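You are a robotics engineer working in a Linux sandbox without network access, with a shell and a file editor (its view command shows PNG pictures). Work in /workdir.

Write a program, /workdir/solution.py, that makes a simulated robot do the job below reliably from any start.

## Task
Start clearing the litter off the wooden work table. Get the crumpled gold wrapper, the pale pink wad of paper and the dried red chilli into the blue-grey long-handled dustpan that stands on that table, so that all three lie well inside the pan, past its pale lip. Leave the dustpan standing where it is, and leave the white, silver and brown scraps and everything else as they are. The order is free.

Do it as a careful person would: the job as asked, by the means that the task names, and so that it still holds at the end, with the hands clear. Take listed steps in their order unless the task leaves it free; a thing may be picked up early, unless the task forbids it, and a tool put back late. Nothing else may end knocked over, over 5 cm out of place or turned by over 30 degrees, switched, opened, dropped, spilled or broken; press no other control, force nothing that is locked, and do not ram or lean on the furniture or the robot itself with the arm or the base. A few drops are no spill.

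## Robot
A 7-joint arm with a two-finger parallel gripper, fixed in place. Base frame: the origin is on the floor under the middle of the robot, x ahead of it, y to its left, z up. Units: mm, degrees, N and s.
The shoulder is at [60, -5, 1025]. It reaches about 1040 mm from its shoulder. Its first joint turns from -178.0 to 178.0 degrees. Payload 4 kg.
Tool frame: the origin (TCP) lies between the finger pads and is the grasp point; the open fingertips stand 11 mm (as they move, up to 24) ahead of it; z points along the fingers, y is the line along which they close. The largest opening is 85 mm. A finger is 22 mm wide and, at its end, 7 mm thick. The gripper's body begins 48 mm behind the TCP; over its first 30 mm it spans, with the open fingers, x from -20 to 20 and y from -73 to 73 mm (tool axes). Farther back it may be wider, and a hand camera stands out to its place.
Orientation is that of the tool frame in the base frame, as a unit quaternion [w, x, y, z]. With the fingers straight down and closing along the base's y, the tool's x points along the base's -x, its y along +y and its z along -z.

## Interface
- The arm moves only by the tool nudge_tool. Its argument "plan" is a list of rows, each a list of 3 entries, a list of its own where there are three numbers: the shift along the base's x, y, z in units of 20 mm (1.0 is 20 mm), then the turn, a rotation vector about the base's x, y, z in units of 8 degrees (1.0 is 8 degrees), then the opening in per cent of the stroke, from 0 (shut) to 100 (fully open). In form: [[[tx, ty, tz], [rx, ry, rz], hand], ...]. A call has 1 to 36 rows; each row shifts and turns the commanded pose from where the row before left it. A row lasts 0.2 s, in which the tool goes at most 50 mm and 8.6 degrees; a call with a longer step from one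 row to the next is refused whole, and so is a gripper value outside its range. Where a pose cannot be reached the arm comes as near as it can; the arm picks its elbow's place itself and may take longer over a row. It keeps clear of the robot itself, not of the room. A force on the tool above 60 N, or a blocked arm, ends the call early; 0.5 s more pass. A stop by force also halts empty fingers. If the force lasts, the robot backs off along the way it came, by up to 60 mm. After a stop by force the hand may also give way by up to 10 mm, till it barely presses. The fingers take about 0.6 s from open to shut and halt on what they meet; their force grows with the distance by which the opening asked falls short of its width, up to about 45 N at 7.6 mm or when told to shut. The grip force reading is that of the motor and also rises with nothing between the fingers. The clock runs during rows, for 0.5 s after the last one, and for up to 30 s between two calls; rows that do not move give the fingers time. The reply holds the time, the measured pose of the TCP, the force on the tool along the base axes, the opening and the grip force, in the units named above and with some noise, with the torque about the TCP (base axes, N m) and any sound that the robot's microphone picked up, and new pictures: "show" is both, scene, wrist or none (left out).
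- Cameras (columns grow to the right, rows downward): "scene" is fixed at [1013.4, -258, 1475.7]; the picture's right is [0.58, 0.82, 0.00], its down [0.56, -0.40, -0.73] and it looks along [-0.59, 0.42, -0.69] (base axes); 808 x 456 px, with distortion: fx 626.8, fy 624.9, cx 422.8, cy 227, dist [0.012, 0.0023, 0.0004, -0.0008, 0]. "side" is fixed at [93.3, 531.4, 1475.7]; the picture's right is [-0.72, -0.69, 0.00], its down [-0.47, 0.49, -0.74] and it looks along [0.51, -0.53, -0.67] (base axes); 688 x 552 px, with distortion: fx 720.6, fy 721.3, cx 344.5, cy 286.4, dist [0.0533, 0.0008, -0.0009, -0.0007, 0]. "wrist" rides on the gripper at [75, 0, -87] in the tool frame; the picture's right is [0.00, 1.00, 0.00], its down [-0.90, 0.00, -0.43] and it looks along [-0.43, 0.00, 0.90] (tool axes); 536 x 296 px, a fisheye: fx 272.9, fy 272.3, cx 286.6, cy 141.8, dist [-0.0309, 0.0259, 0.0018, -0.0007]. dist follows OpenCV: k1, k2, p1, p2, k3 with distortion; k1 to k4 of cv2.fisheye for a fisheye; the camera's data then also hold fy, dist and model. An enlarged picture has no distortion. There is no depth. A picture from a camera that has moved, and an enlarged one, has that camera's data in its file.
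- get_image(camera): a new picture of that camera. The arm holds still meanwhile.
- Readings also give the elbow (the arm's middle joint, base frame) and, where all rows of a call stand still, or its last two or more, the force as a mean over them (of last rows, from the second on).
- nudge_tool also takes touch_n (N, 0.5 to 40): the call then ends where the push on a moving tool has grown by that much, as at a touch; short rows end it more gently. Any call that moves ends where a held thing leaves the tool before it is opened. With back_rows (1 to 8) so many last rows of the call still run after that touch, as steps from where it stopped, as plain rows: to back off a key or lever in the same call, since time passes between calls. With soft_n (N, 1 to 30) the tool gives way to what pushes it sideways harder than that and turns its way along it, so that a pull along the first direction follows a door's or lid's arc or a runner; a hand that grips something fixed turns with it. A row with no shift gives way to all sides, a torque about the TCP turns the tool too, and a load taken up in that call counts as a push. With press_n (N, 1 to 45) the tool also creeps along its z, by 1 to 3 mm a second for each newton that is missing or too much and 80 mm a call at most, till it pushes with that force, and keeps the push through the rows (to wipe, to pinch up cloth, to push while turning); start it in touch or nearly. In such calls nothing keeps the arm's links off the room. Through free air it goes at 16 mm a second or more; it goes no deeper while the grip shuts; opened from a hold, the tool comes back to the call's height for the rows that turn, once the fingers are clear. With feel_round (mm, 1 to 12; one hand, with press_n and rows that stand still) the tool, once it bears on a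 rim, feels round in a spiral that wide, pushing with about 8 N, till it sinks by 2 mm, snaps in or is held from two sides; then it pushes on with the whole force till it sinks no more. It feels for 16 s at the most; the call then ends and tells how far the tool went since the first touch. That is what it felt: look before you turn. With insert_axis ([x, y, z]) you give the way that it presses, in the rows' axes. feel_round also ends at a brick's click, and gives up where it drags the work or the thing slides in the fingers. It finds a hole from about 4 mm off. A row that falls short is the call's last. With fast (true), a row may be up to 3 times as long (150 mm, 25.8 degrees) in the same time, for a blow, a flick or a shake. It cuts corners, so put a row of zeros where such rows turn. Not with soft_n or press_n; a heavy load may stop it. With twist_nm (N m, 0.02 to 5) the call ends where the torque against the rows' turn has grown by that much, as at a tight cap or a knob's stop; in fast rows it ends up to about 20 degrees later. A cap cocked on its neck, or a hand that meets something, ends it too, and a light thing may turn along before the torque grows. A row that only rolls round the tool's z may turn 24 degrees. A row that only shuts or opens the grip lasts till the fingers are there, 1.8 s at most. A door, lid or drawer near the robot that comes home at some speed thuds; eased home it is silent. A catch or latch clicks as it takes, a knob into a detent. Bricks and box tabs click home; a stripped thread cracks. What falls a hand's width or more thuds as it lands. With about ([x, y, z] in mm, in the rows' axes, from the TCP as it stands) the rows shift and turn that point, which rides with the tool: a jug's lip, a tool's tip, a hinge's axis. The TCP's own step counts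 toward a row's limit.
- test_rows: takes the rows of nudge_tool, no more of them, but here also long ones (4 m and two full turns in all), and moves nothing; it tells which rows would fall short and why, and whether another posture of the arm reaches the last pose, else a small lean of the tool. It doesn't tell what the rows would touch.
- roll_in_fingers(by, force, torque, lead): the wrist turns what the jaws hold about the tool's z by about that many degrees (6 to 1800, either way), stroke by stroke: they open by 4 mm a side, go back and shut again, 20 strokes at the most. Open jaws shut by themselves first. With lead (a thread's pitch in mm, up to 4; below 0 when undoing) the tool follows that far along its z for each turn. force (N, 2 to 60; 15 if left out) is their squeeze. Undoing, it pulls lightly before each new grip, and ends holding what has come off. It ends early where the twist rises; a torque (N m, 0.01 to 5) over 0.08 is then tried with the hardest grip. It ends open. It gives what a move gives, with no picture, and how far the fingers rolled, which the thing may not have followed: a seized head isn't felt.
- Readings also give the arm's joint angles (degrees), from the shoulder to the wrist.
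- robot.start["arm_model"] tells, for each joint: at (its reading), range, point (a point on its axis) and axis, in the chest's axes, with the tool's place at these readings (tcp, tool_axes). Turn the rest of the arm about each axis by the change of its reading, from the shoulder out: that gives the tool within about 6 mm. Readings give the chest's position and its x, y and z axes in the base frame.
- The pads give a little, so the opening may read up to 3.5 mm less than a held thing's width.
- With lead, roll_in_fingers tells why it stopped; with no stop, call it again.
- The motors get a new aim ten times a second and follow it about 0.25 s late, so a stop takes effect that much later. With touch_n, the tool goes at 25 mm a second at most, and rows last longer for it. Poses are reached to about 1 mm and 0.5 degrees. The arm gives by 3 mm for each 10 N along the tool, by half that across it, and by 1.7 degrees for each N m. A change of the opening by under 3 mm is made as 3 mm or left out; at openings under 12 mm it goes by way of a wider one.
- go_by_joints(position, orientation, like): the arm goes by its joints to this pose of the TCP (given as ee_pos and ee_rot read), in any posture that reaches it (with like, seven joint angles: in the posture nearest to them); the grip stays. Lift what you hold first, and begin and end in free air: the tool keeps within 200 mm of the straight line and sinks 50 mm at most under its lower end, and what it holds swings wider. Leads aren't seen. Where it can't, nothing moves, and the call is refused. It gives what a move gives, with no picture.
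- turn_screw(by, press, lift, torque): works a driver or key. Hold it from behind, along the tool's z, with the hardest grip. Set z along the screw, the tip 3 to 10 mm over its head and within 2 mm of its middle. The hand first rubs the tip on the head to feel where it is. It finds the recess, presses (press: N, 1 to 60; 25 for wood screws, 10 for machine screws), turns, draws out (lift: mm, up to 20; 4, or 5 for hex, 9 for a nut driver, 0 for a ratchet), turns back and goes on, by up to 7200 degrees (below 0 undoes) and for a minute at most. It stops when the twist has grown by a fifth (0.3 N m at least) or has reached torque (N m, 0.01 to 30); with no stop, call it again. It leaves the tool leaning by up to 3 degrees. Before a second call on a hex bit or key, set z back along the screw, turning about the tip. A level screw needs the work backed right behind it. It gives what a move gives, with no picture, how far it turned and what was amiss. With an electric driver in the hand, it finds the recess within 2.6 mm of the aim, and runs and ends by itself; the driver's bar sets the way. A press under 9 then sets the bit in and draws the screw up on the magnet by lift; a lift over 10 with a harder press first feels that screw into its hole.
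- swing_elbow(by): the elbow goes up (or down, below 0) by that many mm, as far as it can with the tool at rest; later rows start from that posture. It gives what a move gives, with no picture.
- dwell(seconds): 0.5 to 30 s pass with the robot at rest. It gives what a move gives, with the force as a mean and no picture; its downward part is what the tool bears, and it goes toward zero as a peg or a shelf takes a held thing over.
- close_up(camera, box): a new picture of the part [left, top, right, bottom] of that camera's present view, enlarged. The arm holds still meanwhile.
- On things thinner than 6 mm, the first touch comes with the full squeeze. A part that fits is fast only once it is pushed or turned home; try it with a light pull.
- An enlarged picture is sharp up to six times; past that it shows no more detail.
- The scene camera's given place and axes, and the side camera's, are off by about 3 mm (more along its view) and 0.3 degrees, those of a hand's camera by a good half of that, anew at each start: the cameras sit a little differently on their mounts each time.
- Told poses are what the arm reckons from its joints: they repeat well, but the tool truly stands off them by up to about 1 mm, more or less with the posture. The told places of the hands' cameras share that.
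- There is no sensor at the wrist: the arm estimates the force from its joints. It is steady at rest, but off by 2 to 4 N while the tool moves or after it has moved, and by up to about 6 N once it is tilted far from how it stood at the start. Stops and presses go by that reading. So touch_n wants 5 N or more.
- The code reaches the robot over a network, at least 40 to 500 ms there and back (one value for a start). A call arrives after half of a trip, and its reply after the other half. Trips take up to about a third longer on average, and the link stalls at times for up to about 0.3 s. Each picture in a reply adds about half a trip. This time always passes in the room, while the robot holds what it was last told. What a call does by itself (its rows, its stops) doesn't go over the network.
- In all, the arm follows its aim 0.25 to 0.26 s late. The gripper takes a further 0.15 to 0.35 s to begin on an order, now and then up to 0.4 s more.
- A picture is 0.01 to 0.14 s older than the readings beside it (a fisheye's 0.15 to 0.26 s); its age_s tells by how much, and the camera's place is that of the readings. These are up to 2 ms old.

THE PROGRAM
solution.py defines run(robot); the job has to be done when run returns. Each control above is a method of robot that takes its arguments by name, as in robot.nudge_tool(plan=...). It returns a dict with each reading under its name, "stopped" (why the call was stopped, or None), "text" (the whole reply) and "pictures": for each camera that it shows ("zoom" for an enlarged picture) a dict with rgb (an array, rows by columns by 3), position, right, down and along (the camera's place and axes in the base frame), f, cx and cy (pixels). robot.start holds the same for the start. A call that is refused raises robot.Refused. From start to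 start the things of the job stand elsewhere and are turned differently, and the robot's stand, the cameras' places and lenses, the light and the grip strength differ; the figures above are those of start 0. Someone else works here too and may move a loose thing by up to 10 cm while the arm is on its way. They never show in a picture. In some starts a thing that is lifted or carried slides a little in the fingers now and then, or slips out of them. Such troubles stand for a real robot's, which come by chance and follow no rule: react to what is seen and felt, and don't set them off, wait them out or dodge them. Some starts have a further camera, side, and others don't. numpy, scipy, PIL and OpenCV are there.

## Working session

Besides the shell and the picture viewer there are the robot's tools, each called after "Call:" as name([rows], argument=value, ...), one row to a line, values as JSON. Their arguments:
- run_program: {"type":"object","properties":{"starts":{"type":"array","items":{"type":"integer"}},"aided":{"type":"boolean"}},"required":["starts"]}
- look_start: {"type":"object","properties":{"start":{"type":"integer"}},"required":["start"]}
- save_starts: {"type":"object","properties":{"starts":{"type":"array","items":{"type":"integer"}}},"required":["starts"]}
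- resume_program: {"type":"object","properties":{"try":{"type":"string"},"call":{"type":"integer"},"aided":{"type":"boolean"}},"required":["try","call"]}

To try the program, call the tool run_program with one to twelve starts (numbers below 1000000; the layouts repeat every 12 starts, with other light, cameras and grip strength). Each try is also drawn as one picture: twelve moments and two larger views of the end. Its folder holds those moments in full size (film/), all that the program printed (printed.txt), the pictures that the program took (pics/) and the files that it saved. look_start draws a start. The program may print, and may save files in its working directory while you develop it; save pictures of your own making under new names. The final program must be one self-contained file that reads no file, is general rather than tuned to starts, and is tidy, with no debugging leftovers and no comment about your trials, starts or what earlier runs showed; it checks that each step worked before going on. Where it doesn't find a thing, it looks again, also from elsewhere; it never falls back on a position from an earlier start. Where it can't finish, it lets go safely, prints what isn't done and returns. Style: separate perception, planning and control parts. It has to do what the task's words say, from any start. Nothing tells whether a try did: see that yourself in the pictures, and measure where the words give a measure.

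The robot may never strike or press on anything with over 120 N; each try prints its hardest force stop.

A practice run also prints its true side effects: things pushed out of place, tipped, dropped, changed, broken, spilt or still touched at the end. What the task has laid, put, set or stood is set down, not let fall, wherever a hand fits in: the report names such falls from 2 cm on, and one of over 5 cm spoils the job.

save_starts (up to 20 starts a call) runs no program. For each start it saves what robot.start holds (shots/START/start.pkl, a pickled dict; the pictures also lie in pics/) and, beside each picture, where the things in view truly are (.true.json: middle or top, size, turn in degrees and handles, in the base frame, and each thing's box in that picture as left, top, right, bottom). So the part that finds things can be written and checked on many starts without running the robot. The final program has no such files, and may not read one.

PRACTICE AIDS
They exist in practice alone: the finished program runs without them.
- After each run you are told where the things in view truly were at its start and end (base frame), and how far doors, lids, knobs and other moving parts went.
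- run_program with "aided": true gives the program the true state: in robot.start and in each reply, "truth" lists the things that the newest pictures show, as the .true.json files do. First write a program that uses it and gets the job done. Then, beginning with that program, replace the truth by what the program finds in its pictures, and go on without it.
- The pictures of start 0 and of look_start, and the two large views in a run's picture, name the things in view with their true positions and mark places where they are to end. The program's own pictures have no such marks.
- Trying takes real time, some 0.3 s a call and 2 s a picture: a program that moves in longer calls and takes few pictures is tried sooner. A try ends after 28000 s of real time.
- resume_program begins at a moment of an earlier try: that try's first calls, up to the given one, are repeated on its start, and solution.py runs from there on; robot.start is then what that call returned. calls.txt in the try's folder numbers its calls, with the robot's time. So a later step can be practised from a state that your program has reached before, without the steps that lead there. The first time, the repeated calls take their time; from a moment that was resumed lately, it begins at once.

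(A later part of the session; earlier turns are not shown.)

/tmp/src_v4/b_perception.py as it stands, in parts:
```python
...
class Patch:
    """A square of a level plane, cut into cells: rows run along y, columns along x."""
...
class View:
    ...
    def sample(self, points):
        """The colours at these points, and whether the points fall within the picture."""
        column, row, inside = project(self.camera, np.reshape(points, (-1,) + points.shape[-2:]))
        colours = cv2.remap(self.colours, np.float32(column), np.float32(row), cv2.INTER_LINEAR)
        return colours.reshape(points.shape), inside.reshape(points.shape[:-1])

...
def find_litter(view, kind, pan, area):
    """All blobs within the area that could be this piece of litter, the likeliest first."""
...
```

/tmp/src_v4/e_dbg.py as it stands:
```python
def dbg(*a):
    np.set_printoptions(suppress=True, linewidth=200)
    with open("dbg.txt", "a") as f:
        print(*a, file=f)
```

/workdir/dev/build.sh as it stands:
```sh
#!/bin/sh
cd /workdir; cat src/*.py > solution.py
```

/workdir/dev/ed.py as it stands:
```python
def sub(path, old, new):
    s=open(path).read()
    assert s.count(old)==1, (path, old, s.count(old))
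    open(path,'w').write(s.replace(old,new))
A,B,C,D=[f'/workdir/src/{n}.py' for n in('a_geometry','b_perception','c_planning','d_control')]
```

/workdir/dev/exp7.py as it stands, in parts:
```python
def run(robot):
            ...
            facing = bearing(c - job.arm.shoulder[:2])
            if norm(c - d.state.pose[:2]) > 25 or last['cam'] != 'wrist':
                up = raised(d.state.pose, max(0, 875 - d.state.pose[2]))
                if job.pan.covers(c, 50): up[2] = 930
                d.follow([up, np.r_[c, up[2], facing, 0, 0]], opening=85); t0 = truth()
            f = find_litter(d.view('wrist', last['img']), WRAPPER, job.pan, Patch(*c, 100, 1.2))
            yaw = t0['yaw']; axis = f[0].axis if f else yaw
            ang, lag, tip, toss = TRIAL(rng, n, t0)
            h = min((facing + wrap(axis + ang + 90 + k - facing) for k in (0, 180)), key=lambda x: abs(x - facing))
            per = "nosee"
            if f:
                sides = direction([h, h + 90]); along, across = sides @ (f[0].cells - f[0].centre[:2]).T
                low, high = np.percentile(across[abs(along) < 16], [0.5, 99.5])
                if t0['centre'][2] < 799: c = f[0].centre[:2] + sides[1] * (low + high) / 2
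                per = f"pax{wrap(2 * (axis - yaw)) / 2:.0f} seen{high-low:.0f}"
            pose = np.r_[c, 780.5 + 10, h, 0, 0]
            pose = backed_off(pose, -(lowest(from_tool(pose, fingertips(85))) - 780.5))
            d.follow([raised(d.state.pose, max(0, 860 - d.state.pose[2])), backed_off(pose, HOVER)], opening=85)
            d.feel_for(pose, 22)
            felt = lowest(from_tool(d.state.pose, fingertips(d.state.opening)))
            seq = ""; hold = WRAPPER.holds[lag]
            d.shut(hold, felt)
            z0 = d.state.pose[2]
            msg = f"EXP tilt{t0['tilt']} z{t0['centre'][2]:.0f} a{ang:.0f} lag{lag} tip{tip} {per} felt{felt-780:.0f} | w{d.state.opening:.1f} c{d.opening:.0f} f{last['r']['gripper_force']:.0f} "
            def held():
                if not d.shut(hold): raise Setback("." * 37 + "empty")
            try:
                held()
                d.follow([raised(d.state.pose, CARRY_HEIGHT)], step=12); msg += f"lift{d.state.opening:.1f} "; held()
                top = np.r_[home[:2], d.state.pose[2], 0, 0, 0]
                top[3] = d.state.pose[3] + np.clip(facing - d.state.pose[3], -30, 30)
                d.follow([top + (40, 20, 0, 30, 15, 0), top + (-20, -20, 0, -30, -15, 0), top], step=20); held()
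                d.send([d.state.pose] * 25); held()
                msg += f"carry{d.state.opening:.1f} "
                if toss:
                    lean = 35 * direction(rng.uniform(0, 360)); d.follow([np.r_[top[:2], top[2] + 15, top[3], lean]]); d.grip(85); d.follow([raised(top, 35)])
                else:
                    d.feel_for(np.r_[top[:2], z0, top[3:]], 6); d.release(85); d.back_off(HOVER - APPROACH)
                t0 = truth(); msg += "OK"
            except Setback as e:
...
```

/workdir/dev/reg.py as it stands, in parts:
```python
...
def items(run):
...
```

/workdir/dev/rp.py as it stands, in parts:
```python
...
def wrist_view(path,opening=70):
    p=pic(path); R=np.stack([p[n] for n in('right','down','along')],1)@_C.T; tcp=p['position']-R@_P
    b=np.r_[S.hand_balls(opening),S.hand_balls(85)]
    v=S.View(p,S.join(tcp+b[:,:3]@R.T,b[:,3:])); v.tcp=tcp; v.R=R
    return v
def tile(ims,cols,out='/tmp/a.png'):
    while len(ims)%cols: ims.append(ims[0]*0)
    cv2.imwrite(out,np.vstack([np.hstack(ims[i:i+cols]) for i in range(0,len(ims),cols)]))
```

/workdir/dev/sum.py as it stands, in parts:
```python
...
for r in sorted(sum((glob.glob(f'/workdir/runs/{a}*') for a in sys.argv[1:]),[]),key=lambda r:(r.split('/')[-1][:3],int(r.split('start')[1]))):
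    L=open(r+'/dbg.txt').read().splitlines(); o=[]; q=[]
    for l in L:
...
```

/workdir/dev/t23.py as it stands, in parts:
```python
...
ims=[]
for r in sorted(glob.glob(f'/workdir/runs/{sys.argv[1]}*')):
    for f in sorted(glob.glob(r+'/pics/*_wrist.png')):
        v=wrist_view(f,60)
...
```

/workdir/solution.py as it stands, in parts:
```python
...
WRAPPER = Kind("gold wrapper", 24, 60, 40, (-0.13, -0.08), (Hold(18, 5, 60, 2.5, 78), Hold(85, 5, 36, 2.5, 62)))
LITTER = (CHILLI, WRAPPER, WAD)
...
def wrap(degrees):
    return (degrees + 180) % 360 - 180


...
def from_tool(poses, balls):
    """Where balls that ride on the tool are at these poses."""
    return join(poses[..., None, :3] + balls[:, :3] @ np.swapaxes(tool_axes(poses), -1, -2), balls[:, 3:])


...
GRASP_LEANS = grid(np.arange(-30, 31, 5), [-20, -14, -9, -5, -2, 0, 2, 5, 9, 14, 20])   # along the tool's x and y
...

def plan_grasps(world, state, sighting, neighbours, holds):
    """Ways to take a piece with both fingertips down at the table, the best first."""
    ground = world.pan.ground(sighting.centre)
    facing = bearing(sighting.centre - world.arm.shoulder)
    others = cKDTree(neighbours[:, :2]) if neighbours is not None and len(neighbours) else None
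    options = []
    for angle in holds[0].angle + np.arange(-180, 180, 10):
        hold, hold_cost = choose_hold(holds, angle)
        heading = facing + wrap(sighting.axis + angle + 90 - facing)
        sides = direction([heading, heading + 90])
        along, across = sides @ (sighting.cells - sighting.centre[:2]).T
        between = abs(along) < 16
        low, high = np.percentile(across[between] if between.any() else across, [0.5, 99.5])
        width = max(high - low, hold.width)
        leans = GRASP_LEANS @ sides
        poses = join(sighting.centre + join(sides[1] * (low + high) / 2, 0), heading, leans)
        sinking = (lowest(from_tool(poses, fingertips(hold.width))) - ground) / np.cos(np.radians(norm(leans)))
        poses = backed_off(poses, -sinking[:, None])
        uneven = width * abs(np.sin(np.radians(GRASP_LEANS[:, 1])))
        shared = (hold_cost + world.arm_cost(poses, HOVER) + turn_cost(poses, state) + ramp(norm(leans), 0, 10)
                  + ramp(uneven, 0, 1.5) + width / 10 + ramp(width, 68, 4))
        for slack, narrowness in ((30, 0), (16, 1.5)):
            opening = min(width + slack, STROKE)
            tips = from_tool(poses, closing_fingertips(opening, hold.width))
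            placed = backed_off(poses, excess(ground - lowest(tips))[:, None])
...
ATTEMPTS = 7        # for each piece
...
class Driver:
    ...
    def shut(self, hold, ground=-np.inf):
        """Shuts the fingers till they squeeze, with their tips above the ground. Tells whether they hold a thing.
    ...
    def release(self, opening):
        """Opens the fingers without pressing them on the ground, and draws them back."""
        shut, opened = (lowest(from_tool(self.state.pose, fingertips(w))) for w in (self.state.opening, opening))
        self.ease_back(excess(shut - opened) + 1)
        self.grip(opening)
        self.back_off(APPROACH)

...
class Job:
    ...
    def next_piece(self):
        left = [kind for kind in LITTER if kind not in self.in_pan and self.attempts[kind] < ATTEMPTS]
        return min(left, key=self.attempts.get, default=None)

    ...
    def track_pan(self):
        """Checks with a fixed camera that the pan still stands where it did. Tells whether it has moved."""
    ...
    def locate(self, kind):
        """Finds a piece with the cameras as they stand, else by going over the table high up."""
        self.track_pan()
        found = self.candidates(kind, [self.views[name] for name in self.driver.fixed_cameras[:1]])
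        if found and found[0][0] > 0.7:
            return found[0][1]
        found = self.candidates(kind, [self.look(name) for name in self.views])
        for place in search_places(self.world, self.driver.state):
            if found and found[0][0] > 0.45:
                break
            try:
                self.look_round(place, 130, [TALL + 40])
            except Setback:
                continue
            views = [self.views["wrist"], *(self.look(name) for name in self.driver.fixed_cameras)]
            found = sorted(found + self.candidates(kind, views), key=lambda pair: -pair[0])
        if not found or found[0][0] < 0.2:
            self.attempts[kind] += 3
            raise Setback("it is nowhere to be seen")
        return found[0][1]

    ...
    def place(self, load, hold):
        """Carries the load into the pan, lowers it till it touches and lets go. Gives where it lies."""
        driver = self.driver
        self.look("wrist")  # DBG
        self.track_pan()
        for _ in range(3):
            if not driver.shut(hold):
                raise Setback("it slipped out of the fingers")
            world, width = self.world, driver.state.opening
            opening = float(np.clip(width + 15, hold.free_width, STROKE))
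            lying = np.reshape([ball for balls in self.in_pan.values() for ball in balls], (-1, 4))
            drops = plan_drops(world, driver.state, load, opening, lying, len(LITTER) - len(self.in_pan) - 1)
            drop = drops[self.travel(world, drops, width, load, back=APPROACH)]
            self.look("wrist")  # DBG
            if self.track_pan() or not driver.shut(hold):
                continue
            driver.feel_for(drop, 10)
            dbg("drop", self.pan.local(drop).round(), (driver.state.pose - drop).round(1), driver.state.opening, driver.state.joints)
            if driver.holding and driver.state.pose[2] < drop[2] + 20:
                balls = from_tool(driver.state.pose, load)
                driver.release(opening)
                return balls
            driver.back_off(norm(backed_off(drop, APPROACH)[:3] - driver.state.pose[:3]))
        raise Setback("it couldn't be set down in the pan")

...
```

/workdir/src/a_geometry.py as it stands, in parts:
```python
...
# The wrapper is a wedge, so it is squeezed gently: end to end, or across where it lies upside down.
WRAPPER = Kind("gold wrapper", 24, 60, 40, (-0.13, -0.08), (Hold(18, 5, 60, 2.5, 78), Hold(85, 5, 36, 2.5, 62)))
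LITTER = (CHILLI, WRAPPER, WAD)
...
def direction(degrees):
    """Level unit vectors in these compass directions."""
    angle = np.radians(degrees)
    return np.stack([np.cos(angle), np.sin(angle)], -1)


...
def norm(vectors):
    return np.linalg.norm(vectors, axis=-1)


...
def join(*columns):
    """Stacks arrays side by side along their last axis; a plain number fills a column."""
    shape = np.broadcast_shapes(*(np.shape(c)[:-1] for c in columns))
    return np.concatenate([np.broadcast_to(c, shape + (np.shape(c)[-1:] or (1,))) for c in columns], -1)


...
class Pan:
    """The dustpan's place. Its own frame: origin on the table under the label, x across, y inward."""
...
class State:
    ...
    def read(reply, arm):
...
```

View /tmp/a.png

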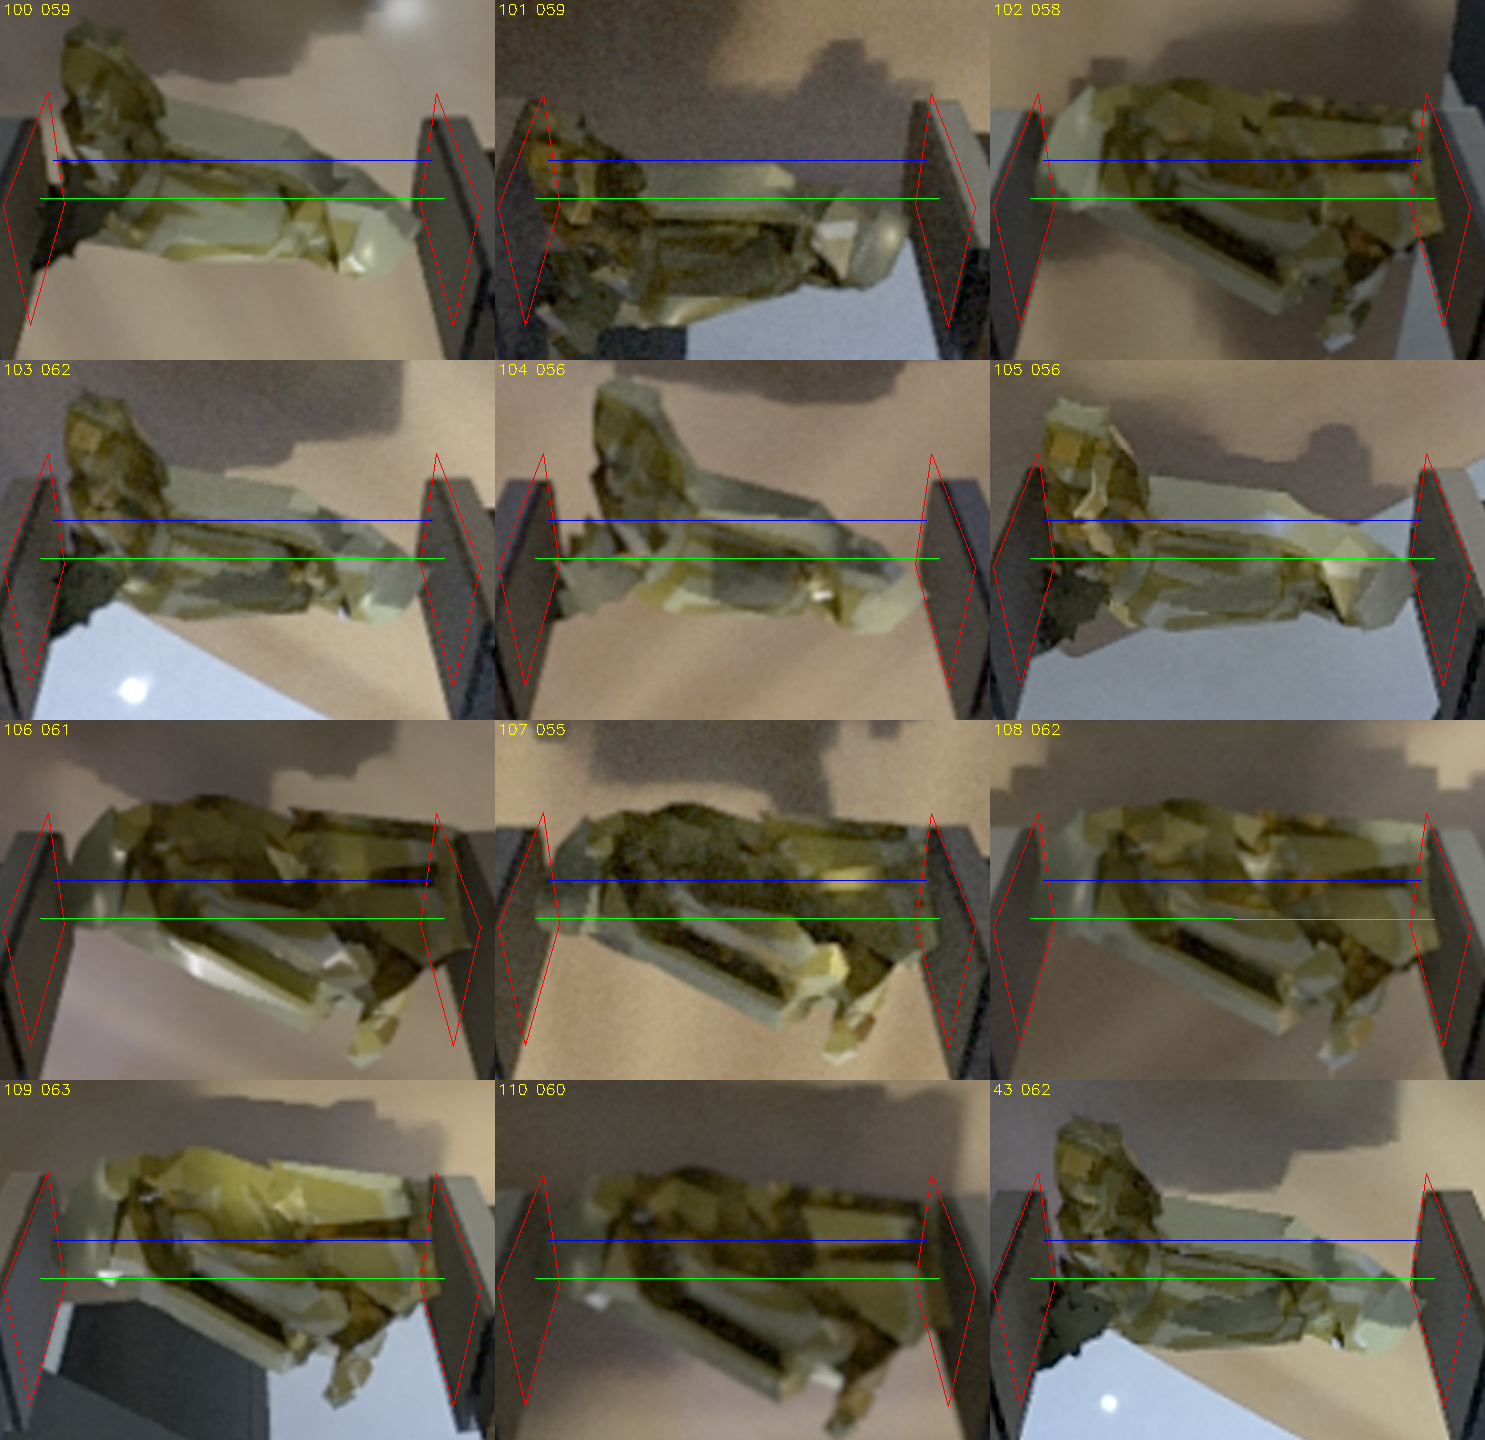

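```bash
cd /workdir/dev; cat > t24.py <<'E'
from rp import *
import re
ims=[]
for r in sorted(glob.glob(f'/workdir/runs/{sys.argv[1]}*')):
    L=open(r+'/dbg.txt').read().splitlines()
    i=[k for k,l in enumerate(L) if l.startswith('look gold')][1]
    c=np.array(L[i].split('[')[1].split(']')[0].split(),float)
    g=np.array([l for l in L[i:] if l.startswith('grip')][0].split('[')[1].split(']')[0].split(),float)
    pan=S.Pan(2000,2000,c[2]-12,0); last=None
    for f in sorted(glob.glob(r+'/pics/*_wrist.png')):
        v=wrist_view(f,85)
        if S.norm(v.tcp[:2]-c[:2])<40 and 865<v.tcp[2]<890: last=v
    s=S.find_litter(last,S.WRAPPER,pan,S.Patch(*c[:2],100,1.2))[0]
    sides=S.direction([g[3],g[3]+90]); along,across=sides@(s.cells-g[:2]).T
    low,high=np.percentile(across,[0.5,99.5])
    print(r[-3:],' '.join(f'd{d}: {along[across<low+d].mean():5.1f}({np.ptp(along[across<low+d]):2.0f}) {along[across>high-d].mean():5.1f}({np.ptp(along[across>high-d]):2.0f}) |' for d in(3,6)), round(low),round(high))
    im=np.zeros((240,300,3),np.uint8); K=3.5
    col=last.sample(S.join(s.cells,s.centre[2]))[0]
    for a,b,k in zip(along,across,col): cv2.circle(im,(int(150-b*K),int(120-a*K)),3,(0,)+(int(np.clip(200*np.exp(k[2]*.5),0,255)),)*2,-1)
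    for y in(-30,30): cv2.line(im,(int(150+y*K),int(120-11*K)),(int(150+y*K),int(120+11*K)),(0,0,255),2)
    cv2.putText(im,r[-3:],(2,14),0,0.5,(0,255,255),1); ims.append(im)
tile(ims,4)
E
python3 t24.py 024
```

```text
100 d3:  -6.9(16)  -4.7(20) | d6:  -7.1(19)   1.2(39) | -28 27
101 d3:  -2.7(17)   0.3(37) | d6:  -3.7(20)   2.9(38) | -25 23
102 d3:   4.0(19)   4.6(13) | d6:   3.1(25)   5.7(20) | -29 29
103 d3:  -8.8(14)  -3.9(33) | d6:  -7.7(22)   2.2(37) | -27 26
104 d3: -11.5(14)  -2.8(13) | d6: -11.6(20)  -1.2(21) | -27 26
105 d3:  -7.0(12)  -1.7(36) | d6:  -7.3(19)   2.2(39) | -27 29
106 d3:   1.5(23)   3.4(15) | d6:   0.8(33)   4.8(20) | -28 30
107 d3:   1.9(20)   3.8(13) | d6:   1.1(29)   4.5(18) | -29 27
108 d3:   2.2(22)   3.7(13) | d6:   0.9(30)   5.0(17) | -28 29
109 d3:   2.8(24)   5.9(14) | d6:   0.8(31)   7.1(17) | -27 27
110 d3:   2.3(17)   4.8(13) | d6:   2.1(28)   5.9(19) | -29 29
t43 d3:  -8.1(13)  -6.7(14) | d6:  -7.6(22)   0.4(36) | -27 28
```

View /tmp/a.png

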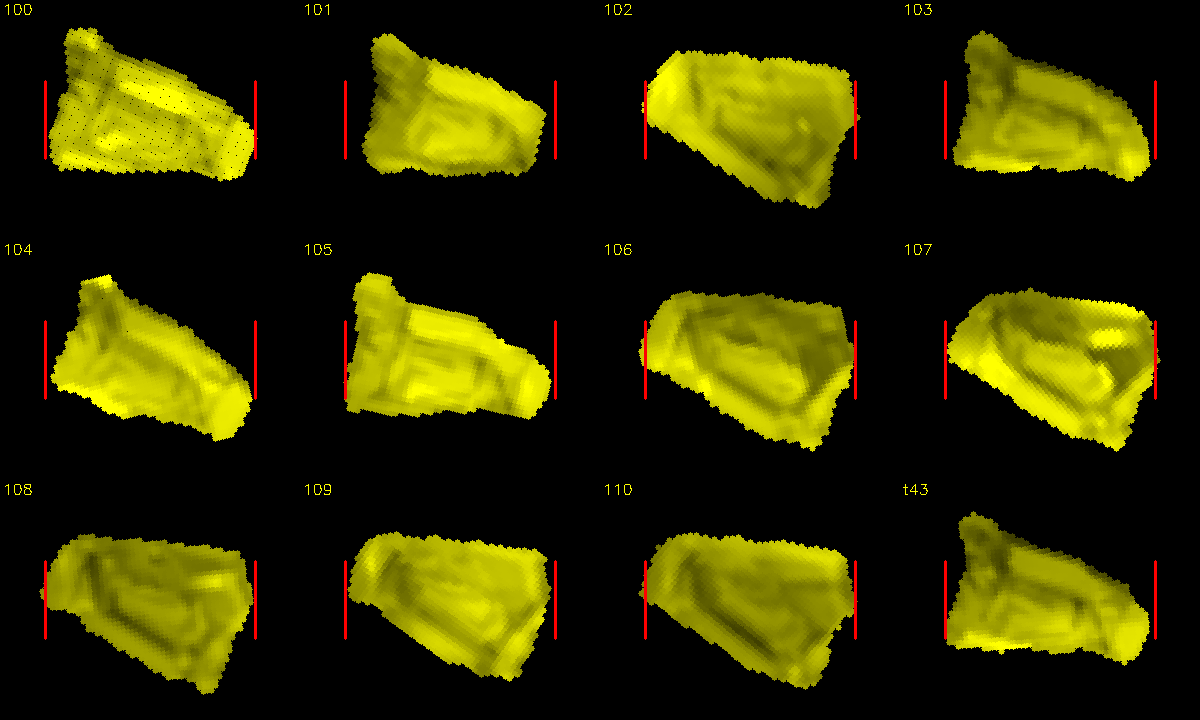

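```bash
cd /workdir; cat > /tmp/e.py <<'E'
import sys; sys.path.insert(0,'/workdir/dev')
from ed import *
sub(C,'''def plan_grasps(''','''def pinch(sighting, sides, hold):
    """The middle and the width of what lies between fingers with these level x and y axes."""
    along, across = sides @ (sighting.cells - sighting.centre[:2]).T
    between = abs(along) <= max(16, abs(along).min())
    along, across = along[between], across[between]
    low, high = np.percentile(across, [0.5, 99.5])
    # Held end to end, it bears on the pads with its outermost points only.
    aside = (along[across < low + 3].mean() + along[across > high - 3].mean()) / 2 if hold.angle < 45 else 0
    return sighting.centre + join((aside, (low + high) / 2) @ sides, 0), max(high - low, hold.width)


def plan_grasps(''')
sub(C,'''        along, across = sides @ (sighting.cells - sighting.centre[:2]).T
        between = abs(along) < 16
        low, high = np.percentile(across[between] if between.any() else across, [0.5, 99.5])
        width = max(high - low, hold.width)
        leans = GRASP_LEANS @ sides
        poses = join(sighting.centre + join(sides[1] * (low + high) / 2, 0), heading, leans)
''','''        middle, width = pinch(sighting, sides, hold)
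        leans = GRASP_LEANS @ sides
        poses = join(middle, heading, leans)
''')
sub(D,'''        left = [kind for kind in LITTER if kind not in self.in_pan and self.attempts[kind] < ATTEMPTS]
        return min(left, key=self.attempts.get, default=None)''','''        """The pieces take turns at two attempts, so that one that has slipped is looked for at once."""
        left = [kind for kind in LITTER if kind not in self.in_pan and self.attempts[kind] < ATTEMPTS]
        return min(left, key=lambda kind: self.attempts[kind] // 2, default=None)''')
sub(D,'''        self.track_pan()
        for _ in range(3):
            if not driver.shut(hold):''','''        self.track_pan()
        in_the_way = []
        for too_high in (8, 14, 20):
            if not driver.shut(hold):''')
sub(D,'''            lying = np.reshape([ball for balls in self.in_pan.values() for ball in balls], (-1, 4))''',
'''            lying = np.concatenate([np.zeros((0, 4)), *self.in_pan.values(), *in_the_way])''')
sub(D,'''            if driver.holding and driver.state.pose[2] < drop[2] + 20:
                balls = from_tool(driver.state.pose, load)
                driver.release(opening)
                return balls
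''','''            if driver.holding and driver.state.pose[2] < drop[2] + too_high:
                balls = from_tool(driver.state.pose, load)
                driver.release(opening)
                return balls
            in_the_way.append(from_tool(drop, load))
''')
E
python3 /tmp/e.py && sh dev/build.sh && python3 - <<'E'
s=open('/workdir/dev/exp7.py').read()
s=s.replace("if t0['centre'][2] < 799: c = f[0].centre[:2] + sides[1] * (low + high) / 2","if t0['centre'][2] < 799: c = pinch(f[0], sides, WRAPPER.holds[lag])[0][:2]")
s=s.replace("h = min((facing + wrap(axis + ang + 90 + k - facing) for k in (0, 180)), key=lambda x: abs(x - facing))","h = min((facing + wrap(axis + ang + 90 + k - facing) for k in (0, 180)), key=lambda x: abs(x - facing))")
s=s.replace("top[3] = d.state.pose[3] + np.clip(facing - d.state.pose[3], -30, 30)","top[3] = facing + rng.uniform(-100, 100)")
s=s.replace("top + (40, 20, 0, 30, 15, 0), top + (-20, -20, 0, -30, -15, 0)","top + (40, 20, 10, 20, 25, 0), top + (-20, -20, 10, -20, -25, 0)")
open('/workdir/dev/exp8.py','w').write(s)
open('/tmp/cfg8.py','w').write('''
HOME=(0,-250)
N=24
SEED=5
def TRIAL(rng,n,t):
    k = 1 if t['tilt']>15 else 0
    return WRAPPER.holds[k].angle+rng.uniform(-12,12), k, 0.8, False
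''')
E
cat src/*.py /tmp/cfg8.py dev/exp8.py > solution.py
```

```text
(no output)
```

Call:
run_program(starts=[11,23,35,47], aided=true)

```text
start 11: the program ran to its end; ended at 1249 s after 513 calls; force stops 0; side effects: none; picture: runs/025_start11/film.png
truly, at the start (base frame, mm): paper wad middle [819.0, 109.0, 793.0], turned 126.0 degrees; blue dustpan top [636.0, 325.0, 783.0], turned -45.0 degrees; toffee wrapper middle [319.0, 291.0, 791.0], turned 19.0 degrees; dried chilli middle [316.0, 159.0, 786.0], turned 92.0 degrees; paper wad middle [368.0, 495.0, 796.0], turned 10.0 degrees; grey bin lid button middle [538.0, 616.0, 1079.0], slid to -0.0 (shut 0.0, open 4.0); foil shred middle [495.0, 453.0, 783.0], turned -68.0 degrees
truly, at the end (base frame, mm): paper wad middle [819.0, 109.0, 793.0], turned 126.0 degrees; blue dustpan top [636.0, 325.0, 783.0], turned -45.0 degrees; toffee wrapper middle [456.0, 145.0, 785.0], turned -158.0 degrees; dried chilli middle [316.0, 159.0, 786.0], turned 92.0 degrees; left work table drawer middle [505.0, 211.0, 662.0], slid to 0.0 (shut 0.0, open 330.0); foil shred middle [495.0, 453.0, 783.0], turned -68.0 degrees; blue dustpan middle [669.0, 358.0, 1223.0], turned -45.0 degrees; seed husk middle [799.0, 191.0, 783.0], turned 73.0 degrees; paper scrap middle [788.0, 53.0, 781.0], its own corners [[814.0, 44.0, 780.0], [802.0, 66.0, 783.0], [768.0, 80.0, 786.0], [776.0, 26.0, 780.0]], 100% lying open; paper wad middle [368.0, 495.0, 796.0], turned 10.0 degrees
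truly, parts that move: grey bin lid button slides from 0 (shut) to 4 (open) mm: -0 at the start, -0 to -0 on the way, -0 at the end; left work table drawer slides from 0 (shut) to 330 (open) mm: 0 at the start, 0 to 0 on the way, 0 at the end; bristles turns from -50 (shut) to 50 (open) degrees: -0.9 at the start, -0.9 to -0.9 on the way, -0.9 at the end; bristles turns from -50 (shut) to 50 (open) degrees: 0 at the start, 0 to 0 on the way, 0 at the end; bristles turns from -50 (shut) to 50 (open) degrees: -0.9 at the start, -0.9 to 0 on the way, -0.9 at the end; bristles turns from -50 (shut) to 50 (open) degrees: -0.9 at the start, -0.9 to -0.9 on the way, -0.9 at the end; bristles turns from -50 (shut) to 50 (open) degrees: 0 at the start, 0 to 0 on the way, 0 at the end

start 23: the program ran to its end; ended at 1098 s after 490 calls; force stops 0; side effects: none; picture: runs/025_start23/film.png
truly, at the start (base frame, mm): paper wad middle [819.0, 109.0, 793.0], turned 126.0 degrees; blue dustpan top [636.0, 325.0, 783.0], turned -45.0 degrees; toffee wrapper middle [319.0, 291.0, 791.0], turned 19.0 degrees; dried chilli middle [316.0, 159.0, 786.0], turned 93.0 degrees; paper wad middle [368.0, 495.0, 796.0], turned 10.0 degrees; grey bin lid button middle [538.0, 616.0, 1079.0], slid to -0.0 (shut 0.0, open 4.0); foil shred middle [495.0, 453.0, 783.0], turned -68.0 degrees; blue dustpan middle [669.0, 358.0, 1223.0], turned -45.0 degrees
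truly, at the end (base frame, mm): paper wad middle [819.0, 109.0, 793.0], turned 126.0 degrees; blue dustpan top [636.0, 325.0, 783.0], turned -45.0 degrees; toffee wrapper middle [450.0, 152.0, 791.0], turned 93.0 degrees; dried chilli middle [316.0, 159.0, 786.0], turned 93.0 degrees; foil shred middle [495.0, 453.0, 783.0], turned -68.0 degrees; blue dustpan middle [669.0, 358.0, 1223.0], turned -45.0 degrees; seed husk middle [799.0, 191.0, 783.0], turned 73.0 degrees; paper scrap middle [788.0, 53.0, 781.0], its own corners [[814.0, 44.0, 780.0], [802.0, 66.0, 783.0], [768.0, 80.0, 786.0], [776.0, 26.0, 780.0]], 100% lying open; paper wad middle [368.0, 495.0, 796.0], turned 10.0 degrees
truly, parts that move: grey bin lid button slides from 0 (shut) to 4 (open) mm: -0 at the start, -0 to -0 on the way, -0 at the end; grey bin lid turns from 0 (shut) to 92 (open) degrees: 0.8 at the start, 0.8 to 0.8 on the way, 0.8 at the end; bristles turns from -50 (shut) to 50 (open) degrees: -0.9 at the start, -0.9 to -0.9 on the way, -0.9 at the end; bristles turns from -50 (shut) to 50 (open) degrees: 0 at the start, 0 to 0 on the way, 0 at the end; bristles turns from -50 (shut) to 50 (open) degrees: -0.9 at the start, -0.9 to 0 on the way, -0.9 at the end

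start 35: the program ran to its end; ended at 1197 s after 514 calls; force stops 0; side effects: none; picture: runs/025_start35/film.png
truly, at the start (base frame, mm): paper wad middle [819.0, 109.0, 793.0], turned 126.0 degrees; blue dustpan top [636.0, 325.0, 783.0], turned -45.0 degrees; toffee wrapper middle [319.0, 291.0, 791.0], turned 19.0 degrees; dried chilli middle [316.0, 159.0, 786.0], turned 92.0 degrees; paper scrap middle [788.0, 53.0, 781.0], its own corners [[814.0, 44.0, 780.0], [802.0, 66.0, 783.0], [768.0, 80.0, 786.0], [776.0, 26.0, 780.0]], 100% lying open; left work table drawer middle [505.0, 211.0, 662.0], slid to 0.0 (shut 0.0, open 330.0); seed husk middle [799.0, 191.0, 783.0], turned 73.0 degrees; seed husk middle [891.0, -71.0, 783.0], turned -21.0 degrees
truly, at the end (base frame, mm): paper wad middle [819.0, 109.0, 793.0], turned 126.0 degrees; blue dustpan top [636.0, 325.0, 783.0], turned -45.0 degrees; toffee wrapper middle [463.0, 145.0, 791.0], turned -21.0 degrees; dried chilli middle [316.0, 159.0, 786.0], turned 92.0 degrees; foil shred middle [495.0, 453.0, 783.0], turned -68.0 degrees; blue dustpan middle [669.0, 358.0, 1223.0], turned -45.0 degrees; seed husk middle [799.0, 191.0, 783.0], turned 73.0 degrees; paper scrap middle [788.0, 53.0, 781.0], its own corners [[814.0, 44.0, 780.0], [802.0, 66.0, 783.0], [768.0, 80.0, 786.0], [776.0, 26.0, 780.0]], 100% lying open; paper wad middle [368.0, 495.0, 796.0], turned 10.0 degrees
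truly, parts that move: left work table drawer slides from 0 (shut) to 330 (open) mm: 0 at the start, 0 to 0 on the way, 0 at the end; grey bin lid button slides from 0 (shut) to 4 (open) mm: -0 at the start, -0 to -0 on the way, -0 at the end; bristles turns from -50 (shut) to 50 (open) degrees: -0.9 at the start, -0.9 to 0 on the way, -0.9 at the end; bristles turns from -50 (shut) to 50 (open) degrees: 0 at the start, 0 to 0 on the way, 0 at the end; bristles turns from -50 (shut) to 50 (open) degrees: -0.9 at the start, -0.9 to -0.9 on the way, -0.9 at the end

start 47: the program ran to its end; ended at 1131 s after 495 calls; force stops 0; side effects: none; picture: runs/025_start47/film.png
truly, at the start (base frame, mm): paper wad middle [819.0, 109.0, 793.0], turned 126.0 degrees; blue dustpan top [636.0, 325.0, 783.0], turned -45.0 degrees; toffee wrapper middle [319.0, 291.0, 791.0], turned 19.0 degrees; dried chilli middle [316.0, 159.0, 786.0], turned 92.0 degrees
truly, at the end (base frame, mm): paper wad middle [819.0, 109.0, 793.0], turned 126.0 degrees; blue dustpan top [636.0, 325.0, 783.0], turned -45.0 degrees; toffee wrapper middle [451.0, 145.0, 791.0], turned -106.0 degrees; dried chilli middle [316.0, 159.0, 786.0], turned 92.0 degrees; foil shred middle [495.0, 453.0, 783.0], turned -68.0 degrees; blue dustpan middle [669.0, 358.0, 1223.0], turned -45.0 degrees; seed husk middle [799.0, 191.0, 783.0], turned 73.0 degrees; paper scrap middle [788.0, 53.0, 781.0], its own corners [[814.0, 44.0, 780.0], [802.0, 66.0, 783.0], [768.0, 80.0, 786.0], [776.0, 26.0, 780.0]], 100% lying open; paper wad middle [368.0, 495.0, 796.0], turned 10.0 degrees
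truly, parts that move: grey bin lid button slides from 0 (shut) to 4 (open) mm: -0 at the start, -0 to -0 on the way, -0 at the end; bristles turns from -50 (shut) to 50 (open) degrees: -0.9 at the start, -0.9 to 0 on the way, -0.9 at the end; bristles turns from -50 (shut) to 50 (open) degrees: -0.9 at the start, -0.9 to -0.9 on the way, -0.9 at the end; bristles turns from -50 (shut) to 50 (open) degrees: 0 at the start, 0 to 0 on the way, 0 at the end
```

```bash
cd /workdir; sh dev/build.sh; cat runs/025_start*/dbg.txt | grep EXP > /tmp/x.txt; wc -l /tmp/x.txt; grep -c "lag0.*OK" /tmp/x.txt; grep -v OK /tmp/x.txt; grep "OK" /tmp/x.txt | awk '{print $4,$7,$11,$14,$15}' | sort -V | paste - - - -
```

```text
96 /tmp/x.txt
94
a7 pax12 w59.1 lift59.1 carry59.1	a8 pax6 w59.6 lift59.6 carry59.6	a8 pax6 w60.0 lift60.0 carry59.2	a8 pax11 w59.1 lift59.1 carry59.1
a8 pax13 w59.1 lift59.1 carry59.1	a8 pax15 w59.1 lift59.1 carry59.1	a8 pax16 w59.6 lift59.6 carry59.6	a9 pax6 w59.9 lift59.9 carry59.9
a9 pax6 w60.0 lift60.0 carry60.0	a9 pax6 w60.0 lift60.0 carry60.0	a9 pax8 w59.1 lift59.1 carry59.1	a9 pax9 w59.2 lift59.2 carry59.2
a10 pax7 w59.5 lift59.5 carry59.5	a10 pax8 w59.2 lift59.2 carry59.2	a10 pax9 w59.2 lift59.2 carry59.2	a10 pax9 w59.2 lift59.2 carry59.2
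a11 pax8 w59.1 lift59.1 carry59.1	a11 pax9 w58.8 lift58.8 carry58.8	a11 pax9 w59.1 lift59.1 carry59.1	a11 pax11 w59.6 lift59.6 carry59.6
a12 pax7 w59.1 lift59.1 carry59.1	a12 pax9 w59.1 lift59.1 carry59.1	a13 pax8 w58.8 lift58.8 carry58.8	a13 pax9 w59.5 lift59.5 carry59.5
a13 pax9 w59.5 lift59.5 carry59.5	a13 pax12 w59.6 lift59.6 carry59.6	a13 pax12 w59.9 lift59.9 carry59.9	a13 pax15 w60.3 lift60.3 carry60.3
a15 pax11 w59.9 lift59.9 carry59.9	a15 pax16 w60.5 lift60.5 carry60.5	a15 pax17 w60.5 lift60.5 carry60.5	a16 pax9 w59.5 lift59.5 carry59.5
a16 pax9 w59.9 lift59.9 carry59.9	a16 pax11 w59.9 lift59.9 carry59.9	a16 pax15 w60.3 lift60.3 carry60.3	a17 pax8 w59.6 lift59.6 carry59.6
a17 pax9 w59.6 lift59.6 carry59.6	a17 pax9 w59.9 lift59.9 carry59.9	a17 pax9 w60.0 lift60.0 carry60.0	a17 pax12 w60.5 lift60.5 carry60.5
a17 pax13 w60.5 lift60.5 carry60.5	a17 pax16 w60.7 lift60.7 carry60.7	a18 pax7 w60.4 lift60.4 carry60.4	a18 pax8 w60.5 lift60.5 carry60.5
a18 pax10 w60.3 lift60.3 carry60.3	a18 pax12 w60.3 lift60.3 carry60.3	a18 pax15 w60.7 lift60.7 carry60.7	a18 pax16 w60.7 lift60.7 carry60.7
a19 pax9 w59.9 lift59.9 carry59.9	a19 pax10 w60.5 lift60.5 carry60.5	a19 pax15 w60.8 lift60.8 carry60.8	a19 pax17 w60.7 lift60.7 carry60.7
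a19 pax17 w60.7 lift60.7 carry60.7	a20 pax8 w60.5 lift60.5 carry60.5	a20 pax16 w60.7 lift60.7 carry60.7	a21 pax5 w59.5 lift59.5 carry58.3
a21 pax7 w60.5 lift60.5 carry60.5	a22 pax15 w61.3 lift61.3 carry61.3	a23 pax5 w60.3 lift60.3 carry60.3	a23 pax7 w60.4 lift60.4 carry60.4
a23 pax7 w60.5 lift60.5 carry60.5	a23 pax9 w60.5 lift60.5 carry60.5	a23 pax9 w60.7 lift60.7 carry60.7	a24 pax6 w60.3 lift60.3 carry60.3
a24 pax7 w60.7 lift60.7 carry60.7	a24 pax13 w61.2 lift61.2 carry61.2	a24 pax14 w61.0 lift61.0 carry61.0	a25 pax8 w60.8 lift60.8 carry60.8
a25 pax11 w60.8 lift60.8 carry60.0	a25 pax16 w61.2 lift61.2 carry61.2	a26 pax5 w60.3 lift60.3 carry60.3	a26 pax8 w60.7 lift60.7 carry60.7
a26 pax8 w60.8 lift60.8 carry60.4	a26 pax8 w60.8 lift60.8 carry60.8	a26 pax9 w60.8 lift60.8 carry60.8	a26 pax12 w61.2 lift61.2 carry61.2
a26 pax13 w61.0 lift61.0 carry61.0	a26 pax13 w61.2 lift61.2 carry61.2	a26 pax13 w61.3 lift61.3 carry61.3	a26 pax14 w61.2 lift61.2 carry61.2
a27 pax11 w61.2 lift61.2 carry61.2	a27 pax15 w61.0 lift61.0 carry61.0	a27 pax16 w61.0 lift61.0 carry61.0	a28 pax7 w60.8 lift60.8 carry60.8
a28 pax9 w61.2 lift61.2 carry59.2	a28 pax10 w61.0 lift61.0 carry61.0	a28 pax12 w61.3 lift61.3 carry61.3	a29 pax6 w60.8 lift60.8 carry60.8
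a29 pax7 w61.2 lift61.2 carry61.2	a29 pax8 w61.2 lift61.2 carry61.2	a29 pax10 w61.3 lift61.3 carry61.3	a29 pax12 w61.3 lift61.3 carry61.3
a30 pax13 w61.3 lift61.3 carry61.3	a30 pax16 w61.3 lift61.3 carry61.3	a88 pax-9 w35.2 lift35.2 carry35.2	a96 pax-15 w35.5 lift35.5 carry35.5
```

```bash
cd /workdir; sed -i 's/Hold(18, 5, 60, 2.5, 78)/Hold(15, 6, 60, 2.5, 78)/' src/a_geometry.py; cat > dev/noside.py <<'E'


_run = run
def run(robot):
    class R:
        start = dict(robot.start, pictures={k: v for k, v in robot.start["pictures"].items() if k != "side"})
        def __getattr__(self, n): return getattr(robot, n)
    _run(R())
E
cat src/*.py dev/noside.py > solution.py
```

```text
(no output)
```

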